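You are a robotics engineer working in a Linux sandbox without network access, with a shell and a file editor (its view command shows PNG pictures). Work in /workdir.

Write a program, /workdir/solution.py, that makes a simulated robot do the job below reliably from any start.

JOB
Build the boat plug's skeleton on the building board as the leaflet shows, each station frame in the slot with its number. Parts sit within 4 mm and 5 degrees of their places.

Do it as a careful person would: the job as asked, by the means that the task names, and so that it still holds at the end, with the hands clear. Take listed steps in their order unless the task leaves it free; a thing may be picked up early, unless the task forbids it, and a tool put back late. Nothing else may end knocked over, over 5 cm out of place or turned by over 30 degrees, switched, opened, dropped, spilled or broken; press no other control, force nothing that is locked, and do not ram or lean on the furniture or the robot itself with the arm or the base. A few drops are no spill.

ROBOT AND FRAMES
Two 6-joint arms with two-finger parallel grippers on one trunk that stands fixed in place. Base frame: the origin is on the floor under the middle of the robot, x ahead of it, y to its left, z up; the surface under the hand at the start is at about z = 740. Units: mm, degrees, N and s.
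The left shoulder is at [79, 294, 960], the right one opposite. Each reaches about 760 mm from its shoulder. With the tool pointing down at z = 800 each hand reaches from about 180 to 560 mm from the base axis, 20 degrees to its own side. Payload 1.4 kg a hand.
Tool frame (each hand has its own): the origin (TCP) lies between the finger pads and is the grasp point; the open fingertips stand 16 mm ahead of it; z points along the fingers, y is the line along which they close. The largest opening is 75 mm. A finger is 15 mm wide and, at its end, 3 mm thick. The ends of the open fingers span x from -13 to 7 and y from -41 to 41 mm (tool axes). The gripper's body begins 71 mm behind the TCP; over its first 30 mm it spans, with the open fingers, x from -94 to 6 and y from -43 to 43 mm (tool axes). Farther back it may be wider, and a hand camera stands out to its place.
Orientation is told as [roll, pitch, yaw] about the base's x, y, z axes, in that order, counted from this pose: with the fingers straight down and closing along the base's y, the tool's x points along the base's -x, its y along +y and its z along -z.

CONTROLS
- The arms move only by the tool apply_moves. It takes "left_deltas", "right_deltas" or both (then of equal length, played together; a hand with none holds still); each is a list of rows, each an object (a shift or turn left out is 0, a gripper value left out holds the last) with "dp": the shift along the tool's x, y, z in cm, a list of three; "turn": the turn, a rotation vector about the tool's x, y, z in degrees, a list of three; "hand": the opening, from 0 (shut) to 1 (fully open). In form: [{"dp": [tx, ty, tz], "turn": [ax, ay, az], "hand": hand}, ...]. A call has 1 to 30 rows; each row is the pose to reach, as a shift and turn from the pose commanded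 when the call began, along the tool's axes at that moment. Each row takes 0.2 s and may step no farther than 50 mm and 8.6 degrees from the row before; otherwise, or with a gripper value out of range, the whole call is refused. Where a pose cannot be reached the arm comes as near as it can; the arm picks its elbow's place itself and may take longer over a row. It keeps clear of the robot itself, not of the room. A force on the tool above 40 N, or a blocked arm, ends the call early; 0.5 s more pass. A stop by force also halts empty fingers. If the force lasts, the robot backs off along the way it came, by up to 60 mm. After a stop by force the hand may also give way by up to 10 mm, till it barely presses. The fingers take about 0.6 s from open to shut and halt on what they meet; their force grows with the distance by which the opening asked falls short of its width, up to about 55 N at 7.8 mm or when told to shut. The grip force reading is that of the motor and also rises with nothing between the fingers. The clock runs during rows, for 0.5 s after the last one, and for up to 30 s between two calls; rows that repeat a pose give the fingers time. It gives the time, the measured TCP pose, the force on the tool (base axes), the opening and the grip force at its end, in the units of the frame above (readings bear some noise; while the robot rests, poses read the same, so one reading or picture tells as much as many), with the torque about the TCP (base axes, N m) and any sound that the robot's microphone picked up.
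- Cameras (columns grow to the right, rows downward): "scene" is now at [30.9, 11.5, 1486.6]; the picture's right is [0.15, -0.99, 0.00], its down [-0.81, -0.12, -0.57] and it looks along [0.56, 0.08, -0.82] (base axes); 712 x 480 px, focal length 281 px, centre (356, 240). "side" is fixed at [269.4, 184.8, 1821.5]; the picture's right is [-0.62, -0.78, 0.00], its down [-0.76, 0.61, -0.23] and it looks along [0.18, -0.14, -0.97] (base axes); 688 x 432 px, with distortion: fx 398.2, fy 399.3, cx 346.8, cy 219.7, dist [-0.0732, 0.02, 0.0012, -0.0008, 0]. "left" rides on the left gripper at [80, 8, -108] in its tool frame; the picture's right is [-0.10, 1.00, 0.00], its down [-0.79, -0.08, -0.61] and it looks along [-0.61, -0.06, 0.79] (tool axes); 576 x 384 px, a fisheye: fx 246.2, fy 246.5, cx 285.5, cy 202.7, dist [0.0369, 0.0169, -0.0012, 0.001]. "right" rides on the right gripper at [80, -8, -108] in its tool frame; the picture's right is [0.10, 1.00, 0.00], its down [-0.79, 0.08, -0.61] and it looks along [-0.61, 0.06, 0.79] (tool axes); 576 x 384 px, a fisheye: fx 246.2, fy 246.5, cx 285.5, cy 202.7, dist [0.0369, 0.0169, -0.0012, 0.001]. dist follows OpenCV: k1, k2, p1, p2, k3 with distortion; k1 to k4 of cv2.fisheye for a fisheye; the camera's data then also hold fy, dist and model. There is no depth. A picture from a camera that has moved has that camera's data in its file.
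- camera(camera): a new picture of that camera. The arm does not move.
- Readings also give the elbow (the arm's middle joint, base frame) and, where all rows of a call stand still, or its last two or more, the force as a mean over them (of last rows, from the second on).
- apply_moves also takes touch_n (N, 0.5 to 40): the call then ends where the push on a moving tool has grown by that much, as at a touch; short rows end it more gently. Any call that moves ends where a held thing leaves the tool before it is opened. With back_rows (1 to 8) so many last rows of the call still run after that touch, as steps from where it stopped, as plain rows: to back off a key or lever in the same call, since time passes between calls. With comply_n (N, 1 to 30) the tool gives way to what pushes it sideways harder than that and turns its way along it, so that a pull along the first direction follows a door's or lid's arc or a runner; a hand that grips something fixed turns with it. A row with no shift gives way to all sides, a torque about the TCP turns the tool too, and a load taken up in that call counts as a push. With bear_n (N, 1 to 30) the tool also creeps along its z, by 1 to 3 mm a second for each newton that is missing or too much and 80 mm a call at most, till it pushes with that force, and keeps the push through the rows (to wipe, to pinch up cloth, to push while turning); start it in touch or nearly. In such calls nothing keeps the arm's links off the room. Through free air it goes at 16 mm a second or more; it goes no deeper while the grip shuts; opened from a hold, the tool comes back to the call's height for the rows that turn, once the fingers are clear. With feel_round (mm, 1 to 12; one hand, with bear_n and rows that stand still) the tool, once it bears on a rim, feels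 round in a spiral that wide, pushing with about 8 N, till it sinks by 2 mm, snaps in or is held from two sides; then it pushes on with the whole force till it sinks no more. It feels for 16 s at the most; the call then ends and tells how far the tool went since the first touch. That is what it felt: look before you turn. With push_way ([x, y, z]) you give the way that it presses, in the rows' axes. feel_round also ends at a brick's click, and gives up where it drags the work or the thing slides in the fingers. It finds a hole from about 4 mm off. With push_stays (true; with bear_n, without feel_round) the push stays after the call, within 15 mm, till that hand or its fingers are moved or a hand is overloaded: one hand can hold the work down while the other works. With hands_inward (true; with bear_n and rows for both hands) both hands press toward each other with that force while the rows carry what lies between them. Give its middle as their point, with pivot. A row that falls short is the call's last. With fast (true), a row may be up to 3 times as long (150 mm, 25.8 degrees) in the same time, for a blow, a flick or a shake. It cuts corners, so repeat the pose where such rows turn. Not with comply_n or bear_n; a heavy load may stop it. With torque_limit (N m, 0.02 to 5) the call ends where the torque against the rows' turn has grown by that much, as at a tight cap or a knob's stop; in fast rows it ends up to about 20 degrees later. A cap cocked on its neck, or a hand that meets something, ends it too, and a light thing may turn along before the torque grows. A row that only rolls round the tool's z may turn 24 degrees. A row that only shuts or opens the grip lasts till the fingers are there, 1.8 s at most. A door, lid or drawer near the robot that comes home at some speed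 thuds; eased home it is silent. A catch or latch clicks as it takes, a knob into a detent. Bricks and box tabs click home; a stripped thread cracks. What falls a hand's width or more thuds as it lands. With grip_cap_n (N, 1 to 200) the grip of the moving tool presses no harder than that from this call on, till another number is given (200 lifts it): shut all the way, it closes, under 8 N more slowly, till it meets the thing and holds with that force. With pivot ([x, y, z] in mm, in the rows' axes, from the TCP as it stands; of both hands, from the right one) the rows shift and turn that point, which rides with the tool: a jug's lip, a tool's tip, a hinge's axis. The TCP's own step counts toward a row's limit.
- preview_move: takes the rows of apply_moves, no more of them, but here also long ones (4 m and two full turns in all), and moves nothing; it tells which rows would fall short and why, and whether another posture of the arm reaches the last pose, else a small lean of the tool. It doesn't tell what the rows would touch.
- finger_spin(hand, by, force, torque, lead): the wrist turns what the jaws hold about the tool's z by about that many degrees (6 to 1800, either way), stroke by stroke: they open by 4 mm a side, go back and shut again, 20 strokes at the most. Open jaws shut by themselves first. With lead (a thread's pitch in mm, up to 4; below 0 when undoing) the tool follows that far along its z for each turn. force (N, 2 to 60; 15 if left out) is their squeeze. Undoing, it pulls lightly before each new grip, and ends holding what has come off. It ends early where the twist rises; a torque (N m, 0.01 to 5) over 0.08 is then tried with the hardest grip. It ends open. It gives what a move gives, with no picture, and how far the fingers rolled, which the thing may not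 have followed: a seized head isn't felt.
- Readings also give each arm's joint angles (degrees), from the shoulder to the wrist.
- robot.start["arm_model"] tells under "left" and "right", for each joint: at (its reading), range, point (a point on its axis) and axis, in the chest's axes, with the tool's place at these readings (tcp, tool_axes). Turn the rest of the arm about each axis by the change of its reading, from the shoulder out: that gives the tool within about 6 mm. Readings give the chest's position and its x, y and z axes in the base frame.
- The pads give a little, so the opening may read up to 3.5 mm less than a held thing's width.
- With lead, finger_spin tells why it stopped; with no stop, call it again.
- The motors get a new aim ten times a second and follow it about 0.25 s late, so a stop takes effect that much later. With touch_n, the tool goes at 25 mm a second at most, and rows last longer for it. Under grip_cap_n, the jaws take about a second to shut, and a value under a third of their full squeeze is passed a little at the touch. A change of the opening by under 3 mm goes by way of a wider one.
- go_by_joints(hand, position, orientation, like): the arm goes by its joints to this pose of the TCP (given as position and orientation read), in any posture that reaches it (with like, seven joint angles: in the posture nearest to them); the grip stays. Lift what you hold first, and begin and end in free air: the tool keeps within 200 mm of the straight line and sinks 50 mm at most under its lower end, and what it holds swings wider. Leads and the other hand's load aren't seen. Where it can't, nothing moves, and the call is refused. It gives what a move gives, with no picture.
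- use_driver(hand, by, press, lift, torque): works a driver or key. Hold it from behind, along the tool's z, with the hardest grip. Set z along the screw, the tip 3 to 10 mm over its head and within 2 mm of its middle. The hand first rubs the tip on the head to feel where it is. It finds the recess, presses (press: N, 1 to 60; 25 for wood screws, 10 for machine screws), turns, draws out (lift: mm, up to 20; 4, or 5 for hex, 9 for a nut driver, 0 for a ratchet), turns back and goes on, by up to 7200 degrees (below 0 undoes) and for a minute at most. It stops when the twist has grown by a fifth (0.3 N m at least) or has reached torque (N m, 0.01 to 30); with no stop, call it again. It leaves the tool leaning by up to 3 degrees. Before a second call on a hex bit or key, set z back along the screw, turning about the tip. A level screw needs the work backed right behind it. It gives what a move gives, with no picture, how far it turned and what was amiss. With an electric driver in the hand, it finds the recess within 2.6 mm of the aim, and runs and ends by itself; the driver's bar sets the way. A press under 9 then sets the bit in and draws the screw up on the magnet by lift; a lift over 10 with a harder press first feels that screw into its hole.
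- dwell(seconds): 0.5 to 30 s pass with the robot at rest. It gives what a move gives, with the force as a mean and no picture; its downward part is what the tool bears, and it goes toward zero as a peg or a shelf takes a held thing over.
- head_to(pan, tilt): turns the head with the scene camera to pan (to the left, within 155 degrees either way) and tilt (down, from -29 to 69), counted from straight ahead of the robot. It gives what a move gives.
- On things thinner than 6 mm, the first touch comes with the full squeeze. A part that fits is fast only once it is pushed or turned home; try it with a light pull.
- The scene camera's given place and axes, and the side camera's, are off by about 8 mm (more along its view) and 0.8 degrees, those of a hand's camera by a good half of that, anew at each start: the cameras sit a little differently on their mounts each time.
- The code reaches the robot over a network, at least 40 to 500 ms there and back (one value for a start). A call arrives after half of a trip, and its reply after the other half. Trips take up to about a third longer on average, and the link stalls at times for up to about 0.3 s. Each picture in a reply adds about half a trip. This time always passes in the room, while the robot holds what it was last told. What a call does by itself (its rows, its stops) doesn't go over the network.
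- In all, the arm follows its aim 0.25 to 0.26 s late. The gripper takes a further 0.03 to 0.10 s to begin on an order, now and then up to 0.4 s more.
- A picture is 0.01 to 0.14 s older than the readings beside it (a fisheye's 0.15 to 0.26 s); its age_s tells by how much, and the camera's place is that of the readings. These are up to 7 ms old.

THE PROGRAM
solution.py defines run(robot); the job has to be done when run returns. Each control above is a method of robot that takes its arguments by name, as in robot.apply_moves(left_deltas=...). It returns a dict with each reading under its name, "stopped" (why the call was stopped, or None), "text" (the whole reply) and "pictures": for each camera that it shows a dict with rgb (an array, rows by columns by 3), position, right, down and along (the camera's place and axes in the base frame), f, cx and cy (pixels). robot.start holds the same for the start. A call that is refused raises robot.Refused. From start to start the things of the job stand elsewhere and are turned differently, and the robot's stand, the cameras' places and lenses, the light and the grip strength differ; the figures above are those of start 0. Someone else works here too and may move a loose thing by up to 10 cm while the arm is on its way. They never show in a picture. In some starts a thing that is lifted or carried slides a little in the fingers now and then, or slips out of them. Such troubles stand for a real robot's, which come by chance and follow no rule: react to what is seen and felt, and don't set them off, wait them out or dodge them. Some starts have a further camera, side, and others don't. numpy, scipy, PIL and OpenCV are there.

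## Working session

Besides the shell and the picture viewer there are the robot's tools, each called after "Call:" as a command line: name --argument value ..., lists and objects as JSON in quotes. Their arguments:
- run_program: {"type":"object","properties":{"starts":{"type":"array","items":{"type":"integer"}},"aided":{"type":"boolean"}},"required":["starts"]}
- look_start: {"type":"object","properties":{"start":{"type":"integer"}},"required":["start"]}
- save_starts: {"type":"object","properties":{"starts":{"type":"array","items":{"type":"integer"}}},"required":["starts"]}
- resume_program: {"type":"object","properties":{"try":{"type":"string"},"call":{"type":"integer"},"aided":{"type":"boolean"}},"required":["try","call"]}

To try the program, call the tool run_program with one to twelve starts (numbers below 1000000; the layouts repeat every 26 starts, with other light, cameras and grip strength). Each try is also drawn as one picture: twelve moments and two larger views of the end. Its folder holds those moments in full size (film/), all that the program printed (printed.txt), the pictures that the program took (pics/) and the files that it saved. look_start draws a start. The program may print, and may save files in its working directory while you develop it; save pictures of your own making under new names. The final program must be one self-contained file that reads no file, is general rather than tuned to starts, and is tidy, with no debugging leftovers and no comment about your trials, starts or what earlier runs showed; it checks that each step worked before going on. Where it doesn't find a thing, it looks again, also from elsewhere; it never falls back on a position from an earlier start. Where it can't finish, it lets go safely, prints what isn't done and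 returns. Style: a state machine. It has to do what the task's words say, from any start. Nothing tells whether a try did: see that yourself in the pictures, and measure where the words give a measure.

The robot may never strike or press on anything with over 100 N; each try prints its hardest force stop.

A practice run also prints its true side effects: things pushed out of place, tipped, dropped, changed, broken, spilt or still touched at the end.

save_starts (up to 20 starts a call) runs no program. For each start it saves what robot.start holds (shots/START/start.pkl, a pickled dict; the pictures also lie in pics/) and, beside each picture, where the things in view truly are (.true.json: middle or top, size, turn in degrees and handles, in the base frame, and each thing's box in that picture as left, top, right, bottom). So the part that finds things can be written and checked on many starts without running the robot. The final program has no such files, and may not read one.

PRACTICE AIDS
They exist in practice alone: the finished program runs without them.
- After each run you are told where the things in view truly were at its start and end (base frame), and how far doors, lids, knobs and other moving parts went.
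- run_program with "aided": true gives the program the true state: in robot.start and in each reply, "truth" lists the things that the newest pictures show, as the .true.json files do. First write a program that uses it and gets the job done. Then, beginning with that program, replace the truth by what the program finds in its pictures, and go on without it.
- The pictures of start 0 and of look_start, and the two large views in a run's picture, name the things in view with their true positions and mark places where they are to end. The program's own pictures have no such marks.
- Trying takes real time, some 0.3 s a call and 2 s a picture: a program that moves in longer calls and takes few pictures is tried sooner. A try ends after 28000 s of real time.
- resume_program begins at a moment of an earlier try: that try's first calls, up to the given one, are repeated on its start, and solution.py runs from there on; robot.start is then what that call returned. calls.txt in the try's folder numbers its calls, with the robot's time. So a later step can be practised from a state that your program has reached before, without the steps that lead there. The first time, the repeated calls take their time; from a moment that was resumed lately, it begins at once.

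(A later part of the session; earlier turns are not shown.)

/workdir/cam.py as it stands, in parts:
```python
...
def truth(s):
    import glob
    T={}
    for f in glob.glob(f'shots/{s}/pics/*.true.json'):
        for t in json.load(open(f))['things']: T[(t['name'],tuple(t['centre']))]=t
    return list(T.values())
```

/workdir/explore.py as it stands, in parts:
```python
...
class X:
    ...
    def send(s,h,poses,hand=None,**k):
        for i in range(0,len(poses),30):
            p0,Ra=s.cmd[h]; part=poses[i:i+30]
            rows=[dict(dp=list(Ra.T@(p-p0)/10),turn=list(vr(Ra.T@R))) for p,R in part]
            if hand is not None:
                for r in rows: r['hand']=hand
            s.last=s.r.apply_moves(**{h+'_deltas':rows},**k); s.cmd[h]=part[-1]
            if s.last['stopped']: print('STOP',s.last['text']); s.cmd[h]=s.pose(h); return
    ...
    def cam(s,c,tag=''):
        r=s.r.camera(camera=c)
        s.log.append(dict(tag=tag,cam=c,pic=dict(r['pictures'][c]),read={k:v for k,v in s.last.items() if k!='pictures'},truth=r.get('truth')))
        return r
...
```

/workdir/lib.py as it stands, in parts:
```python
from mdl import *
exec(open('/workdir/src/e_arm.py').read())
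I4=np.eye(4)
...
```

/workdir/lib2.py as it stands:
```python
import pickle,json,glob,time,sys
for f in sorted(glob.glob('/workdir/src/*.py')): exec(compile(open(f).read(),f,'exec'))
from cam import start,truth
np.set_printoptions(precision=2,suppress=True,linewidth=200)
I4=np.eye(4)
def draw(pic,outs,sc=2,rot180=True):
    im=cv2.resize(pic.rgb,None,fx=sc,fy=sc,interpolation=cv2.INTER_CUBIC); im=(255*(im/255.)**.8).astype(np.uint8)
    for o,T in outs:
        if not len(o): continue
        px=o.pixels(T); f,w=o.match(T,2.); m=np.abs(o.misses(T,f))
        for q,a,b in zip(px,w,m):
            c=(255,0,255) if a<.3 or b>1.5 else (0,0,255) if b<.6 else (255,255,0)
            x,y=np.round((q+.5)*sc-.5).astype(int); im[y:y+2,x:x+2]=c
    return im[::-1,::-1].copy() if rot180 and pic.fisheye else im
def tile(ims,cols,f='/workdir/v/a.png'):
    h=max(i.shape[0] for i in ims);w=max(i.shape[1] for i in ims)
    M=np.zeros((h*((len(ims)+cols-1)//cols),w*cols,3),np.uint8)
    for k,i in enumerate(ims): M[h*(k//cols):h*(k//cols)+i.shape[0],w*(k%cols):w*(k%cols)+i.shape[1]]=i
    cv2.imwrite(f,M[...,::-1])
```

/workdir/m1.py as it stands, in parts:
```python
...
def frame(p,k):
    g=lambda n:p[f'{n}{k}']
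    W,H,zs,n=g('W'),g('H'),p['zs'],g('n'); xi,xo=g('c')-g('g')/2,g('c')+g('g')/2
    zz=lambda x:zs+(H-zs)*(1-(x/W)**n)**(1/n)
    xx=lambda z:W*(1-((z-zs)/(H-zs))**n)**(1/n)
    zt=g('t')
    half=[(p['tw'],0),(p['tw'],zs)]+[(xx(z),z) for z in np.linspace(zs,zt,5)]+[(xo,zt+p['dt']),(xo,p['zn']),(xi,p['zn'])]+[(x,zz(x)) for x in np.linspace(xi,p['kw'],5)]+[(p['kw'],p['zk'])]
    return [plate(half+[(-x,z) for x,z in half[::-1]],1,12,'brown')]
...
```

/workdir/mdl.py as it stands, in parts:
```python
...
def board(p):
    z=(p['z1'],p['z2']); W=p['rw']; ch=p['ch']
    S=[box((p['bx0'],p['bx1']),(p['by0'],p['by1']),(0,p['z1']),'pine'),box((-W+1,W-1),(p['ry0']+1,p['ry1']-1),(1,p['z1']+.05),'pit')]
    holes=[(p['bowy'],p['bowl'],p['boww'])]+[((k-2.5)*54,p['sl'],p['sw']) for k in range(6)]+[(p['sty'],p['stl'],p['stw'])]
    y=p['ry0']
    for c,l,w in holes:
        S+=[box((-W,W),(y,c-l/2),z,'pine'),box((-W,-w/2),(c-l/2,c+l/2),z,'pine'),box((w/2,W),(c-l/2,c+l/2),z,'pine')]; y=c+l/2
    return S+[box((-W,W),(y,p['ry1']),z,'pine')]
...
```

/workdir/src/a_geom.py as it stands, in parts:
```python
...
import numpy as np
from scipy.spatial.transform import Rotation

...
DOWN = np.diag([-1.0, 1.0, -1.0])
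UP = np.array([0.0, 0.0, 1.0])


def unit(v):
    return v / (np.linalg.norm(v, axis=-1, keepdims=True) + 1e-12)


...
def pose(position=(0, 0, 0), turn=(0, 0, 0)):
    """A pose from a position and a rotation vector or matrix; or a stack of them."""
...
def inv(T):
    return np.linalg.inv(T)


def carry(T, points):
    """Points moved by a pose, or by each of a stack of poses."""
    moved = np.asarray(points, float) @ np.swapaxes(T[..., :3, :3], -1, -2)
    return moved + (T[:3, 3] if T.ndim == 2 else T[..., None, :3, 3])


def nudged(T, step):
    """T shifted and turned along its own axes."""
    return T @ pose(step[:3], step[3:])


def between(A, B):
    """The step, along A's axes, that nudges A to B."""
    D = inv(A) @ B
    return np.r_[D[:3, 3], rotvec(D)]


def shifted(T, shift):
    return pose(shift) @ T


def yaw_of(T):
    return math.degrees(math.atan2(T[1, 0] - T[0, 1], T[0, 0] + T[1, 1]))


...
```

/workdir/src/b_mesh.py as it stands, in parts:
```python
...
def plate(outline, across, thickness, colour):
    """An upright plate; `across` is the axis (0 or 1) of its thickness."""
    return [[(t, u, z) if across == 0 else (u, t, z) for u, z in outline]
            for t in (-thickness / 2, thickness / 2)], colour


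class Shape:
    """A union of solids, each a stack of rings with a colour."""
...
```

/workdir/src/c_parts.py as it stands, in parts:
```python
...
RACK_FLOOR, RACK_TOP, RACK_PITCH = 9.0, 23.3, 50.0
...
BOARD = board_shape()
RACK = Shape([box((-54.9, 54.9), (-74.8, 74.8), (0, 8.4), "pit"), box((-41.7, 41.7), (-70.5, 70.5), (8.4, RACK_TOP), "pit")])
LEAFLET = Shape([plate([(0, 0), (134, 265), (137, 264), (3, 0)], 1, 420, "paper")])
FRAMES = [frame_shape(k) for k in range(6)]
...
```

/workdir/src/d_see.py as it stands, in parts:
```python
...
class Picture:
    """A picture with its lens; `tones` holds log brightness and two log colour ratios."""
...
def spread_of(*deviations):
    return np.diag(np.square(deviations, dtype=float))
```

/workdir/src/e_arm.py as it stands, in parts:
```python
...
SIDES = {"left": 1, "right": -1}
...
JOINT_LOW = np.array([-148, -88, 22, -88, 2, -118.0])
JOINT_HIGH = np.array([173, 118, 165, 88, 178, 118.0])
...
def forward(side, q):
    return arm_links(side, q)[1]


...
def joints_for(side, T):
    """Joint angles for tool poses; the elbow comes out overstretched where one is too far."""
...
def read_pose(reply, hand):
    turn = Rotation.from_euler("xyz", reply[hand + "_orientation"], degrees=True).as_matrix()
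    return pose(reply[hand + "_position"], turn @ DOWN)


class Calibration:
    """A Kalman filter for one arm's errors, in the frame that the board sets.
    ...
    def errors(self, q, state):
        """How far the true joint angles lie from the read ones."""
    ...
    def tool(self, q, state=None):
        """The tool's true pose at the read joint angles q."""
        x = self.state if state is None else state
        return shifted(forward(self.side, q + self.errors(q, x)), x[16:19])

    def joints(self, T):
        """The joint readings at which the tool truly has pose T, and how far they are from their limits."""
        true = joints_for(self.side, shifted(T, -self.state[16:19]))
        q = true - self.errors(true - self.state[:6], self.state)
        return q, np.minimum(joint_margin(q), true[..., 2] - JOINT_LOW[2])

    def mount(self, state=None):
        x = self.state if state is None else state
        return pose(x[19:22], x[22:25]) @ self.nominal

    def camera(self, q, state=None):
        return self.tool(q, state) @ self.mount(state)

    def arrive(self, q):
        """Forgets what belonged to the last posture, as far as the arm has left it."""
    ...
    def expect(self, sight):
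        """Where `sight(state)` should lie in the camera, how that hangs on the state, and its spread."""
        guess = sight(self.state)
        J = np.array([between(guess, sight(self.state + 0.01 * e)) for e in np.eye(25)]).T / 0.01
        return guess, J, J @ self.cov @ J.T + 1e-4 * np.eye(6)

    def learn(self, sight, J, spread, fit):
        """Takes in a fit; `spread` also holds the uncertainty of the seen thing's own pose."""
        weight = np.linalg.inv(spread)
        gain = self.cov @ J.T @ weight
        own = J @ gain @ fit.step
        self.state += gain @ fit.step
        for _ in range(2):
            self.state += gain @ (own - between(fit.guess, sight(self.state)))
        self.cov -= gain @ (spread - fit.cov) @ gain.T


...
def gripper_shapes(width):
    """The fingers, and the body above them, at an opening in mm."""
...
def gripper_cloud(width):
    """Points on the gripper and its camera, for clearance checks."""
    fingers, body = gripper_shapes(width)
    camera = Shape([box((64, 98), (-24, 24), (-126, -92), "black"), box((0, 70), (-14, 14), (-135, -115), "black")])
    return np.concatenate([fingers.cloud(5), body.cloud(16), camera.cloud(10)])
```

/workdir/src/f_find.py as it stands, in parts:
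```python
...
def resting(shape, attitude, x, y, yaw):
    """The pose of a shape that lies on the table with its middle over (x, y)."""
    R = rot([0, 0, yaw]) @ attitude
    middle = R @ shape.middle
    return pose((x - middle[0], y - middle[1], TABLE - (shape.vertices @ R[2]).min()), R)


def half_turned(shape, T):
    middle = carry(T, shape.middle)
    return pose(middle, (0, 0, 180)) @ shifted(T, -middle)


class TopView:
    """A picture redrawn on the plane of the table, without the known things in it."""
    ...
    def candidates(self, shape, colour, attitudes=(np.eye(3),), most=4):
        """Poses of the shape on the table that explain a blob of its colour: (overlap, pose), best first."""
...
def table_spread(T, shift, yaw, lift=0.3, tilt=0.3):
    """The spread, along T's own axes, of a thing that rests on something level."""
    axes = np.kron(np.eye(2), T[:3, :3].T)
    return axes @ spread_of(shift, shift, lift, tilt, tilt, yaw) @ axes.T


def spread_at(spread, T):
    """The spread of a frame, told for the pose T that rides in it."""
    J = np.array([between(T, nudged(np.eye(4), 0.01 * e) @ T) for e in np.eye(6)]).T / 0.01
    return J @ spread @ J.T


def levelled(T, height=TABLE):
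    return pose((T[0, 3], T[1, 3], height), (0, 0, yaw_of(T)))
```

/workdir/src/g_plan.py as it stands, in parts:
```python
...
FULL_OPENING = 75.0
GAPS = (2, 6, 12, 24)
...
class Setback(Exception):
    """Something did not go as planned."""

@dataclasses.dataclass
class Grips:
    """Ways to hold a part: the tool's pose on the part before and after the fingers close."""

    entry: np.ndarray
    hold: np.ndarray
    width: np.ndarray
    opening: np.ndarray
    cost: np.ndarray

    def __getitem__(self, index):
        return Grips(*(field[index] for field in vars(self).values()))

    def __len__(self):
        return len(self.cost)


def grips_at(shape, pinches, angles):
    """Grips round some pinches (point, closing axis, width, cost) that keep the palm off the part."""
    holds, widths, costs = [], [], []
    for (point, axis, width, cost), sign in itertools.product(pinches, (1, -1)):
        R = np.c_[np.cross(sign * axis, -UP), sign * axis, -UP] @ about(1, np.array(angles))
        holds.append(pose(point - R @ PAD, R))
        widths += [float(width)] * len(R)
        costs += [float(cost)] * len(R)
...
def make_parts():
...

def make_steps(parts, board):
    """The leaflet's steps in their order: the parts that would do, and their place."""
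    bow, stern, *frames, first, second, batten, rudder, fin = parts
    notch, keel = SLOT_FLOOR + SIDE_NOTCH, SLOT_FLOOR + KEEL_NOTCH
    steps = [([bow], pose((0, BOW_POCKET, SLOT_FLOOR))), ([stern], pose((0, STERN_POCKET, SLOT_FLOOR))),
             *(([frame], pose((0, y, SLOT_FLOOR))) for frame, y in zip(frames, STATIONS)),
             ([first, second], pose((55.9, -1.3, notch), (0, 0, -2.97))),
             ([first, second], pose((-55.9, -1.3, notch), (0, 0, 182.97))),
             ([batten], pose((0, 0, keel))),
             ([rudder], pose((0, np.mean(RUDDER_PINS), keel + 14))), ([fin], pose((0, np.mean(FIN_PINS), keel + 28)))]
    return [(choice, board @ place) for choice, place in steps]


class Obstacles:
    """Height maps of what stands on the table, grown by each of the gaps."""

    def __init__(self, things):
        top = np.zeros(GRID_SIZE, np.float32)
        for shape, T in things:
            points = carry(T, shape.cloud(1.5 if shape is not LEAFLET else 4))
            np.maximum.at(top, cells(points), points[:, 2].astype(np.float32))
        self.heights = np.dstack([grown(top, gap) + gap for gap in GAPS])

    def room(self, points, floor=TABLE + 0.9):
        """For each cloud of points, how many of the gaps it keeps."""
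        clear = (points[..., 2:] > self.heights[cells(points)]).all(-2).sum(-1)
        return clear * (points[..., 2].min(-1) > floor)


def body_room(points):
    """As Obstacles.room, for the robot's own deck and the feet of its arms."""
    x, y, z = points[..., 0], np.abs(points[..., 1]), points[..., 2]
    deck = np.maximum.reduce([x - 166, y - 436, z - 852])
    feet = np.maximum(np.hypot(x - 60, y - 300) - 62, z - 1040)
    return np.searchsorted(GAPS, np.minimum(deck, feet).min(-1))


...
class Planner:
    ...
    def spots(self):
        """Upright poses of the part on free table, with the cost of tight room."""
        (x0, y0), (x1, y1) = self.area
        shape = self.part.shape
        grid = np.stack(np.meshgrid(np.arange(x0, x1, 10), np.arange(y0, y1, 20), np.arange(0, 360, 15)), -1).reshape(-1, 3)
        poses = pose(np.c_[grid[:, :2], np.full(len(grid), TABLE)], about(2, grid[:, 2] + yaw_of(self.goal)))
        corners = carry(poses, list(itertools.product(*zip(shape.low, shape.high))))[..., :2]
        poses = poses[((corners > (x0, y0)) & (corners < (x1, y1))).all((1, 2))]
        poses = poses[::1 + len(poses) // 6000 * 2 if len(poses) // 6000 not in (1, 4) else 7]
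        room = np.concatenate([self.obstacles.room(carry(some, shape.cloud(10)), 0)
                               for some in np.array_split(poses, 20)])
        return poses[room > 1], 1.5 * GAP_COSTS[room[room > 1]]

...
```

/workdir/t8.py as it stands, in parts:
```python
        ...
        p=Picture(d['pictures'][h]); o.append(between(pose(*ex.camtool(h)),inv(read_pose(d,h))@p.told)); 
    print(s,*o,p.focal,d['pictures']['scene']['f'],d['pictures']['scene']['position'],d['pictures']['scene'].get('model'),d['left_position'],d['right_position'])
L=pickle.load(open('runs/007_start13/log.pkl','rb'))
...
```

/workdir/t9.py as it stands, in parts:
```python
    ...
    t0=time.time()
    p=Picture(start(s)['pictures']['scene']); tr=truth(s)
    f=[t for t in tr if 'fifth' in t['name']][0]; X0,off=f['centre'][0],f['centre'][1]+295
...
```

```bash
cd /workdir; cat > src/h_move.py <<'EOF'
# ---------------------------------------------------------------------------
# Moving an arm
# ---------------------------------------------------------------------------

SLACK = np.array([0.12, 0.25, -0.4, 0.6, 0.6, 0.6])
CALL_ROWS = 30


class Link:
    """The robot with its latest readings."""

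    def __init__(self, robot):
        self.robot, self.readings = robot, robot.start

    def call(self, control, **arguments):
        try:
            reply = getattr(self.robot, control)(**arguments)
        except self.robot.Refused as reason:
            raise Setback(f"{control} was refused: {reason}") from None
        if "left_position" in reply:
            self.readings = reply
        return reply

    def picture(self, camera):
        return Picture(self.call("camera", camera=camera)["pictures"][camera])


def swings(size, count=6):
    """Shrinking swings to and fro; they leave the joints in the middle of their friction."""
    return np.outer(np.repeat(np.linspace(size, 0.7, count) * (-1) ** np.arange(count), 2), SLACK)


class Arm:
    """One arm. `aim` is the posture last asked for; `held` is the pose of `load` in the hand's camera."""

    def __init__(self, link, hand):
        self.link, self.hand, self.side = link, hand, SIDES[hand]
        start = link.readings
        told = Picture(start["pictures"][hand]).told
        self.calibration = Calibration(self.side, inv(read_pose(start, hand)) @ told)
        self.aim, self.parked, self.calibrated = self.posture, False, False
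        self.load = self.held = self.held_spread = None

    @property
    def posture(self):
        return joints_for(self.side, read_pose(self.link.readings, self.hand))

    @property
    def width(self):
        return float(self.link.readings[self.hand + "_width"])

    @property
    def tool(self):
        return self.calibration.tool(self.posture)

    @property
    def hold(self):
        """The tool's pose on its load."""
        return inv(self.calibration.mount() @ self.held)

    @property
    def load_pose(self):
        return self.tool @ inv(self.hold)

    def play(self, postures, opening=None, **options):
        """Runs through some postures, a row each."""
        self.parked = False
        while len(postures):
            steps = np.array([between(forward(self.side, self.aim), T)
                              for T in forward(self.side, np.array(postures[:CALL_ROWS]))])
            count = max(1, np.sum(np.maximum.accumulate(np.linalg.norm(steps[:, 3:], axis=1)) < 160))
            rows = [{"dp": (step[:3] / 10).tolist(), "turn": step[3:].tolist()} for step in steps[:count]]
            if opening is not None:
                rows[0]["hand"] = float(opening / FULL_OPENING)
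            reply = self.link.call("apply_moves", **{self.hand + "_deltas": rows}, **options)
            self.aim, postures = postures[count - 1], postures[count:]
            lag = between(forward(self.side, self.aim), read_pose(reply, self.hand))
            if reply["stopped"] or np.linalg.norm(lag * (1, 1, 1, 4, 4, 4)) > 40:
                self.aim = self.posture
                raise Setback(f"the {self.hand} arm stopped short ({reply['stopped'] or 'out of reach'})")

    def between_postures(self, a, b, stride=42.0):
        """Postures that lead from a to b, the tool going no more than so many mm in a row."""
        tools = forward(self.side, np.linspace(a, b, 21))
        steps = np.array([between(A, B) for A, B in zip(tools, tools[1:])])
        length = max(np.linalg.norm(steps[:, :3], axis=1).max(), 5.6 * np.linalg.norm(steps[:, 3:], axis=1).max())
        return list(np.linspace(a, b, 2 + int(20 * length / stride))[1:])

    def line(self, T, stride=10.0):
        """Postures that take the tool straight to the true pose T."""
        here = self.calibration.tool(self.aim)
        step = between(here, T)
        count = 1 + int(max(np.linalg.norm(step[:3]), 5.6 * np.linalg.norm(step[3:])) / stride)
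        postures, margins = self.calibration.joints(np.array([nudged(here, step * k / count) for k in range(1, count + 1)]))
        if margins.min() < -1:
            raise Setback(f"the {self.hand} arm cannot go straight there")
        return list(postures)

    def glide(self, T, opening=None, stride=10.0):
        postures = self.line(T, stride)
        self.play(postures + postures[-1:], opening)

    def settle(self, postures, opening=None, size=1.8):
        """Runs through the postures and comes to rest exactly at the last."""
        q = postures[-1]
        self.play(postures + list(q + swings(size)) + [q, q], opening)
        self.aim = self.posture

    def set_opening(self, opening):
        self.play([self.aim], opening)

    def within_reach(self, T):
        """A posture for the pose T, drawn in toward the shoulder as far as needed."""
        inward = unit(np.array([60 - T[0, 3], 300 * self.side - T[1, 3], 0]))
        postures = self.calibration.joints(np.array([shifted(T, inward * pull) for pull in range(0, 250, 8)]))[0]
        q = postures[np.argmax(postures[:, 2] > JOINT_LOW[2] + 7)]
        return np.clip(q, JOINT_LOW + 3, JOINT_HIGH - 3)

    def cloud(self, opening):
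        """Points on the gripper and its load, in the tool's frame."""
        points = gripper_cloud(round(opening))
        if self.load is None:
            return points
        return np.r_[points, carry(inv(self.hold), self.load.shape.cloud(5))]

    def route(self, goal, obstacles, opening):
        """Postures that lead to the posture `goal`, over whatever stands between."""
        cloud = self.cloud(max(self.width, opening or 0))
        ends = [self.calibration.tool(q) for q in (self.aim, goal)]
        best = None
        for height in (0, 100, 140, 180, 220, 260, 300):
            stops = [self.aim]
            for q, T in zip((self.aim, goal), ends):
                rise = TABLE + height - T[2, 3]
                stops += [self.within_reach(shifted(T, UP * rise * share)) for share in (0.5, 1)] if rise > 5 else [q, q]
            stops = [*stops[:3], stops[4], stops[3], goal]
            fine = np.array([q for a, b in zip(stops, stops[1:]) for q in self.between_postures(a, b, 12)])
            tools = self.calibration.tool(fine)
            room = np.minimum(obstacles.room(carry(tools, cloud)), 1 + body_room(carry(forward(self.side, fine), cloud)))
            way = np.cumsum(np.r_[0, np.linalg.norm(np.diff(tools[:, :3, 3], axis=0), axis=1)])
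            wanted = np.searchsorted(GAPS, 0.45 * np.minimum(way, way[-1] - way))
            cost = np.sum(np.maximum(wanted - room, 0) ** 2) + 5 * np.sum(room == 0) + way[-1] / 400
            if best is None or cost < best[0]:
                best = cost, stops
        stops = [q for q, last in zip(best[1], [None] + best[1]) if last is None or np.abs(q - last).max() > 1e-6]
        postures = []
        for n, (a, b) in enumerate(zip(stops, stops[1:])):
            postures += self.between_postures(a, b)
        return self.eased([self.aim] + postures)

    def eased(self, postures):
        """The same way, with short rows at its start and its end."""
        marks = np.arange(len(postures), dtype=float)
        ramp = np.array([0.2, 0.55]) * min(1.0, marks[-1] / 2)
        inner = np.linspace(ramp[1], marks[-1] - ramp[1], max(2, len(postures) - 1))
        times = np.r_[ramp[0], inner, marks[-1] - ramp[0], marks[-1]]
        return list(np.array([np.interp(times, marks, column) for column in np.array(postures).T]).T)

    def travel(self, goal, obstacles, opening=None):
        self.settle(self.route(goal, obstacles, opening), opening)

    def park(self, obstacles):
        """Takes the arm aside, out of the head camera's view of the table."""
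        if not self.parked:
            T = pose((200, 500 * self.side, 990), rot((0, 0, 50 * self.side)) @ DOWN)
            self.play(self.route(joints_for(self.side, T), obstacles, None))
            self.parked = True


EOF
python3 - <<'EOF'
import re
s=open('/workdir/src/g_plan.py').read()
s=s.replace("        poses = poses[::1 + len(poses) // 6000 * 2 if len(poses) // 6000 not in (1, 4) else 7]\n","        poses = np.random.default_rng(0).permutation(poses)[:5000]\n")
s=s.replace('''    """The leaflet's steps in their order: the parts that would do, and their place."""''','''    """The leaflet's steps in their order."""''')
old=s[s.index("def make_steps"):s.index("class Obstacles")]
new='''@dataclasses.dataclass
class Step:
    """A place to fill with one of some parts. It is told in the frame of the board, or of `base`."""

    choice: list
    place: np.ndarray
    base: Part = None
    filled: Part = None


def make_steps(parts):
    """The leaflet's steps in their order."""
    bow, stern, *frames, first, second, batten, rudder, fin = parts
    notch = SLOT_FLOOR + SIDE_NOTCH
    return [Step([bow], pose((0, BOW_POCKET, SLOT_FLOOR))), Step([stern], pose((0, STERN_POCKET, SLOT_FLOOR))),
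            *(Step([frame], pose((0, y, SLOT_FLOOR))) for frame, y in zip(frames, STATIONS)),
            Step([first, second], pose((55.9, -1.3, notch), (0, 0, -2.97))),
            Step([first, second], pose((-55.9, -1.3, notch), (0, 0, 182.97))),
            Step([batten], pose((0, 0, SLOT_FLOOR + KEEL_NOTCH))),
            Step([rudder], pose((0, np.mean(RUDDER_PINS), 14)), batten),
            Step([fin], pose((0, np.mean(FIN_PINS), 28)), batten)]


'''
s=s.replace(old,new)
open('/workdir/src/g_plan.py','w').write(s)
s=open('/workdir/src/e_arm.py').read()
s=s.replace("        return shifted(forward(self.side, q + self.errors(q, x)), x[16:19])","        return shifted(forward(self.side, q + self.errors(q, x)), x[16:19])")
open('/workdir/src/e_arm.py','w').write(s)
EOF
cat > t11.py <<'EOF'
from lib2 import *
FULL=[(RACK,I4)]+[(FRAMES[1],pose((0,y,9))) for y in(-50,0,50)]
RS=Shape([box((-55,55),(-75,75),(0,12),'pit'),plate([(70,25),(70,55),(40,82),(-40,82),(-70,55),(-70,25)],1,112,'brown')])
ims=[]
for s in map(int,sys.argv[1:]):
    p=Picture(start(s)['pictures']['scene']); tr=truth(s)
    f=[t for t in tr if 'fifth' in t['name']][0]; X0,off=f['centre'][0],f['centre'][1]+295
    tv=TopView(p,p.told); fits=[]
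    for iou,T in tv.candidates(BOARD,'wood',most=2):
        g=inv(p.told)@T; S=table_spread(T,12,2)+spread_at(spread_of(5,5,9,.6,.6,.6),g)
        f=Fit(p,[(BOARD,I4)],g,S,[],g[:3,2],2); fits.append((f.score,iou,f))
    if not fits: print(s,'no board'); continue
    sc,iou,f=max(fits,key=lambda a:a[0])
    W=pose((X0,off,740)); cam=W@inv(f.pose); outs=[(f.outline,f.pose)]
    known=[(BOARD,W)]; tv=TopView(p,cam,known); oth=[(a,inv(cam)@b) for a,b in known]; up=inv(cam)[:3,2]
    txt=f'{s} {sc:.2f}'
    for iou,T in tv.candidates(RS,'wood',most=12):
        f=Fit(p,FULL,inv(cam)@T,table_spread(T,6,10,1.5,.5),oth,up,1.5); R=inv(W)@cam@f.pose
        txt+=f' | {iou:.2f} {f.score:.2f} {R[:2,3].round()} {yaw_of(R):.0f}'
    print(txt)
EOF
python3 t11.py 0 1 3 5 14
```

```text
0 0.93 | 0.84 0.52 [  -0. -345.] -180 | 0.84 0.53 [  -0. -345.] 0 | 0.81 0.53 [   0. -345.] 179 | 0.81 0.54 [   0. -345.] -0 | 0.74 0.53 [  -0. -345.] 1 | 0.74 0.53 [   0. -345.] -180 | 0.74 0.26 [   5. -354.] 85 | 0.74 0.24 [ -10. -342.] -101 | 0.73 0.26 [ -10. -338.] 82 | 0.73 0.26 [   6. -360.] -90 | 0.72 0.25 [  -1. -346.] 47 | 0.72 0.24 [   1. -347.] -130
1 0.97 | 0.82 0.66 [ -0. 344.] -0 | 0.82 0.67 [ -0. 344.] 180 | 0.82 0.54 [  -0. -346.] -180 | 0.82 0.54 [  -0. -346.] 0 | 0.82 0.54 [  -0. -345.] 179 | 0.82 0.54 [  -0. -345.] -1 | 0.78 0.66 [ -0. 344.] -0 | 0.78 0.67 [ -0. 344.] 180 | 0.75 0.26 [ -19. -351.] 77 | 0.75 0.24 [  10. -341.] -104 | 0.74 0.41 [   3. -348.] 3 | 0.74 0.49 [   0. -347.] -179
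3 0.97 | 0.87 0.51 [  -0. -344.] -180 | 0.87 0.50 [  -0. -345.] 0 | 0.86 0.60 [ -0. 345.] 0 | 0.86 0.60 [ -0. 345.] -180 | 0.77 0.49 [  -0. -345.] 0 | 0.77 0.52 [  -0. -345.] -180 | 0.77 0.51 [  -0. -345.] -180 | 0.77 0.51 [  -0. -344.] 0 | 0.77 0.60 [ -0. 345.] 0 | 0.77 0.60 [ -0. 345.] -180 | 0.75 0.22 [ -0. 342.] 103 | 0.75 0.22 [ -6. 333.] -76
5 0.79 | 0.85 0.49 [  -0. -345.] 180 | 0.85 0.48 [  -1. -345.] 0 | 0.78 0.49 [  -0. -345.] -180 | 0.78 0.48 [  -1. -345.] 0 | 0.77 0.24 [ -10. -351.] 77 | 0.77 0.24 [  -8. -350.] -103 | 0.75 0.49 [  -0. -345.] 180 | 0.75 0.47 [  -0. -345.] -0 | 0.74 0.24 [   7. -361.] 91 | 0.74 0.25 [ -10. -351.] -102 | 0.72 0.21 [   7. -355.] 60 | 0.72 0.20 [  -3. -348.] -138
14 0.64 | 0.89 0.14 [ -16. -258.] 177 | 0.89 0.20 [ -37. -265.] -0 | 0.85 0.43 [   0. -396.] 179 | 0.85 0.42 [   0. -396.] -1 | 0.81 0.41 [   0. -394.] 179 | 0.81 0.41 [   0. -395.] -1 | 0.80 0.64 [ -1. 291.] -180 | 0.80 0.63 [ -1. 291.] 0 | 0.79 0.15 [  -9. -253.] 140 | 0.79 0.16 [  -9. -253.] -39 | 0.79 0.16 [ -10. -267.] -105 | 0.79 0.17 [  -8. -267.] 71
```

```bash
cd /workdir; python3 - <<'EOF'
s=open('/workdir/src/c_parts.py').read()
s=s.replace('''LEAFLET =''','''FULL_RACK = Shape([box((-55, 55), (-75, 75), (0, 12), "pit"),
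                   plate([(70, 25), (70, 55), (40, 82), (-40, 82), (-70, 55), (-70, 25)], 1, 112, "brown")])
RACK_SLOTS = [pose((0, y, RACK_FLOOR)) for y in (-RACK_PITCH, 0, RACK_PITCH)]
LEAFLET =''')
open('/workdir/src/c_parts.py','w').write(s)
s=open('/workdir/src/a_geom.py').read()
s=s.replace("from scipy.spatial","from scipy.optimize import linear_sum_assignment\nfrom scipy.spatial").replace("UP = np.array([0.0, 0.0, 1.0])\n","UP = np.array([0.0, 0.0, 1.0])\nSAME = np.eye(4)\n")
open('/workdir/src/a_geom.py','w').write(s)
EOF
cat > src/i_bench.py <<'EOF'
# ---------------------------------------------------------------------------
# What is known of the table, and the views that keep it up to date
# ---------------------------------------------------------------------------

class Bench:
    """The things on the table. The board, as first seen, sets the frame for all the rest."""

    def __init__(self):
        self.parts = make_parts()
        self.frames = [part for part in self.parts if part.shape in FRAMES]
        self.steps = make_steps(self.parts)
        self.board, self.leaflet, self.area = None, None, None
        self.racks, self.unread_racks = [], []

    def things(self, *without):
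        """All that has a known place, as (shape, pose)."""
        things = [(BOARD, self.board), (LEAFLET, self.leaflet), *((RACK, T) for T in self.racks),
                  *((FULL_RACK, T) for T in self.unread_racks),
                  *((part.shape, part.pose) for part in self.parts if part not in without)]
        return [(shape, T) for shape, T in things if T is not None and shape not in without]

    def obstacles(self, *without):
        return Obstacles(self.things(*without))

    def goal(self, step):
        return (step.base.pose if step.base else self.board) @ step.place

    def loose(self):
        return [part for part in self.parts if not part.seated and not part.slotted]

    def widen_area(self):
        """The table reaches at least as far as the things that stand on it."""
        points = [carry(T, shape.vertices)[:, :2] for shape, T in self.things(LEAFLET)]
        points = np.concatenate(points + ([self.area] if self.area is not None else []))
        self.area = np.array([points.min(0), (self.board[0, 3] + 60, points[:, 1].max())])


class View:
    """A picture from a camera whose pose is known."""

    SPACING, GOOD_SCORE = 1.5, 0.5

    def __init__(self, bench, picture, camera):
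        self.bench, self.picture, self.camera = bench, picture, camera

    def foreground(self):
        """What rides with the camera, as (shape, pose in the camera)."""
        return []

    def doubt(self, T):
        """The spread that the camera's own uncertainty adds to a pose."""
        return spread_of(1, 1, 1.5, 0.4, 0.4, 0.4)

    def fit(self, bodies, T, spread, others):
        """Fits bodies that lie about at T, among other things; also gives their pose on the table."""
        back = inv(self.camera)
        others = [(shape, back @ B) for shape, B in others] + self.foreground()
        fit = Fit(self.picture, bodies, back @ T, spread + self.doubt(T), others, back[:3, 2], self.SPACING)
        fit.place = self.camera @ fit.pose
        return fit

    def top_view(self, things):
        return TopView(self.picture, self.camera, things + [(shape, self.camera @ T) for shape, T in self.foreground()])

    def fit_part(self, part, T, shift):
        spread = table_spread(T, shift, shift * (0.5 if part.slender else 2.5))
        return self.fit([(part.shape, SAME)], T, spread, self.bench.things(part))

    def confirm(self, part):
        """The fit of a part about where it was last seen, or None if it is not there."""
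        poses = [part.pose] + ([] if part.shape in FRAMES else [half_turned(part.shape, part.pose)])
        fit = max((self.fit_part(part, T, 3) for T in poses), key=lambda f: f.score * min(1, f.count / 25))
        return fit if fit.score > self.GOOD_SCORE and fit.count > 15 else None

    def seek(self, part, top_view):
        """The fit of a part wherever the picture shows it, or None."""
        fits = [(overlap, self.fit_part(part, T, 4)) for overlap, T in top_view.candidates(part.shape, part.colour)]
        fits = [(overlap + fit.score, fit) for overlap, fit in fits if fit.score > self.GOOD_SCORE and fit.count > 15]
        merit, fit = max(fits, key=lambda f: f[0], default=(0, None))
        return fit if merit > 1.1 else None

    def find(self, parts):
        """Brings these parts' poses up to date; gives back those that the picture does not show."""
        missing = []
        for part in parts:
            fit = self.confirm(part) if part.pose is not None else None
            if fit:
                part.pose = put_down(part.shape, fit.place)
            else:
                missing.append(part)
        for part in sorted(missing, key=lambda p: -np.prod(np.sort(p.shape.high - p.shape.low)[1:])):
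            fit = self.seek(part, self.top_view(self.bench.things(*missing)))
            if fit:
                part.pose = put_down(part.shape, fit.place)
                missing.remove(part)
        return missing


class HeadView(View):
    """A picture of the head's camera, placed by the board in it."""

    def __init__(self, bench, link):
        picture = link.picture("scene")
        super().__init__(bench, picture, picture.told)
        poses = [bench.board] if bench.board is not None else [
            T for _, T in self.top_view([]).candidates(BOARD, "wood", most=2)]
        self.placed = False
        fits = [self.fit([(BOARD, SAME)], T, table_spread(T, 12, 2), bench.things(BOARD)) for T in poses]
        fit = max(fits, key=lambda f: f.score, default=None)
        if fit and fit.score > (0.8 if bench.board is None else 0.5):
            if bench.board is None:
                bench.board = levelled(fit.place)
            self.camera, self.placed = bench.board @ inv(fit.pose), True

    def doubt(self, T):
        if self.placed:
            return super().doubt(T)
        return spread_at(spread_of(5, 5, 9, 0.6, 0.6, 0.6), inv(self.camera) @ T)

    def find_leaflet(self):
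        guess = self.bench.board @ pose((150, 0, 0))
        fit = self.fit([(LEAFLET, SAME)], guess, spread_of(40, 80, 1, 0.5, 0.5, 10), self.bench.things())
        self.bench.leaflet = levelled(fit.place) if fit.score > 0.3 else self.bench.board @ pose((100, 0, 0))

    def find_racks(self):
        bench = self.bench
        bodies = [(RACK, SAME)] + [(FRAMES[1], slot) for slot in RACK_SLOTS]
        while len(bench.racks) + len(bench.unread_racks) < len(FRAMES) / len(RACK_SLOTS):
            fits = [self.fit(bodies, T, table_spread(T, 6, 10), bench.things())
                    for _, T in self.top_view(bench.things()).candidates(FULL_RACK, "wood")]
            fit = max(fits, key=lambda f: f.score, default=None)
            if fit is None or fit.score < 0.35:
                return False
            turn = 180 * round(yaw_of(inv(bench.board) @ fit.place) / 180)
            bench.unread_racks.append(nudged(levelled(fit.place), (0, 0, 0, 0, 0, turn)))
        return True


class HandView(View):
    """A picture of a hand's camera. What it shows of fixed things corrects the arm's calibration."""

    SPACING = 2.5

    def __init__(self, bench, arm):
        self.arm, self.calibration, self.posture = arm, arm.calibration, arm.posture
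        self.calibration.arrive(self.posture)
        super().__init__(bench, arm.link.picture(arm.hand), self.calibration.camera(self.posture))

    def gripper(self):
        return [(shape, inv(self.calibration.mount())) for shape in gripper_shapes(round(self.arm.width))]

    def foreground(self):
        return self.gripper() + ([(self.arm.load.shape, self.arm.held)] if self.arm.load else [])

    def sight(self, T):
        return lambda state: inv(self.calibration.camera(self.posture, state)) @ T

    def doubt(self, T):
        return self.calibration.expect(self.sight(T))[2]

    def learn(self, sight, fit):
        self.calibration.learn(sight, fit)
        self.camera = self.calibration.camera(self.posture)

    def learn_from(self, T, fit):
        """Takes in the fit of a thing that was taken to lie at T; gives where it then lies."""
        self.learn(self.sight(T), fit)
        return self.camera @ fit.pose

    def sight_fingers(self):
        def sight(state):
            return inv(self.calibration.mount(state))

        guess, _, spread = self.calibration.expect(sight)
        (fingers, _), body = self.gripper()
        fit = Fit(self.picture, [(fingers, SAME)], guess, spread, [body], self.camera[2, :3], 2)
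        if fit.score > 0.4:
            self.learn(sight, fit)

    def sight_board(self):
        bench = self.bench
        fit = self.fit([(BOARD, SAME)], bench.board, np.zeros((6, 6)), bench.things(BOARD))
        if fit.score < 0.55 or fit.count < 60:
            return False
        self.learn_from(bench.board, fit)
        return True

    def sight_load(self):
        """Measures how the load sits in the fingers; tells whether it is seen there."""
        arm, back = self.arm, inv(self.camera)
        others = self.gripper() + [(shape, back @ T) for shape, T in self.bench.things()]
        pads = inv(arm.hold @ pose(PAD))

        def fit_within(*deviations):
            spread = arm.held_spread + spread_at(spread_of(*deviations), pads)
            return Fit(self.picture, [(arm.load.shape, SAME)], arm.held, spread, others, back[:3, 2], 2)

        fit, slid = fit_within(0.3, 0.1, 0.3, 0.1, 0.3, 0.1), fit_within(5, 0.3, 5, 0.4, 5, 0.4)
        if slid.score > fit.score + 0.04:
            fit = slid
        if fit.score < 0.4:
            return False
        arm.held, arm.held_spread = fit.pose, fit.cov
        return True

    def read_rack(self, rack):
        """Tells the frames in a rack apart by their outlines."""
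        bench = self.bench
        others = [(shape, T) for shape, T in bench.things() if T is not rack]
        bodies = [(RACK, SAME)] + [(FRAMES[1], slot) for slot in RACK_SLOTS]
        place = levelled(self.fit(bodies, rack, table_spread(rack, 2, 1), others).place)
        unknown = [part for part in bench.frames if part.pose is None and not part.seated]
        shapes = [FRAMES[1]] * len(RACK_SLOTS)
        for _ in range(2):
            standing = [(shape, place @ slot) for shape, slot in zip(shapes, RACK_SLOTS)]
            scores = np.array([[self.fit([(part.shape, SAME)], T, table_spread(T, 1, 0.5),
                                         others + [(RACK, place)] + standing[:n] + standing[n + 1:]).score
                                for part in unknown] for n, (_, T) in enumerate(standing)])
            slots, chosen = linear_sum_assignment(scores, maximize=True)
            shapes = [unknown[k].shape for k in chosen]
        if scores[slots, chosen].min() < 0.5:
            return False
        for slot, k in zip(RACK_SLOTS, chosen):
            unknown[k].pose, unknown[k].slotted = place @ slot, True
        bench.racks.append(place)
        bench.unread_racks = [T for T in bench.unread_racks if T is not rack]
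        return True


EOF
python3 - <<'EOF'
s=open('/workdir/src/e_arm.py').read()
old=s[s.index("    def learn(self, sight, J"):s.index("        own = J @ gain")]
new='''    def learn(self, sight, fit):
        """Takes in a fit, whose starting spread also held that of the seen thing's own pose."""
        J, spread = self.expect(sight)[1], np.linalg.inv(fit.stiffness)
        gain = self.cov @ J.T @ fit.stiffness
'''
s=s.replace(old,new)
open('/workdir/src/e_arm.py','w').write(s)
s=open('/workdir/src/f_find.py').read()
s=s.replace('''def half_turned''','''def put_down(shape, T):
    """The pose nearest to T in which the shape rests upright on the table."""
    return resting(shape, np.eye(3), *carry(T, shape.middle)[:2], yaw_of(T))


def half_turned''')
open('/workdir/src/f_find.py','w').write(s)
EOF
sed -n '/def learn/,/^$/p' src/e_arm.py
```

```text
    def learn(self, sight, fit):
        """Takes in a fit, whose starting spread also held that of the seen thing's own pose."""
        J, spread = self.expect(sight)[1], np.linalg.inv(fit.stiffness)
        gain = self.cov @ J.T @ fit.stiffness
        own = J @ gain @ fit.step
        self.state += gain @ fit.step
        for _ in range(2):
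            self.state += gain @ (own - between(fit.guess, sight(self.state)))
        self.cov -= gain @ (spread - fit.cov) @ gain.T
```

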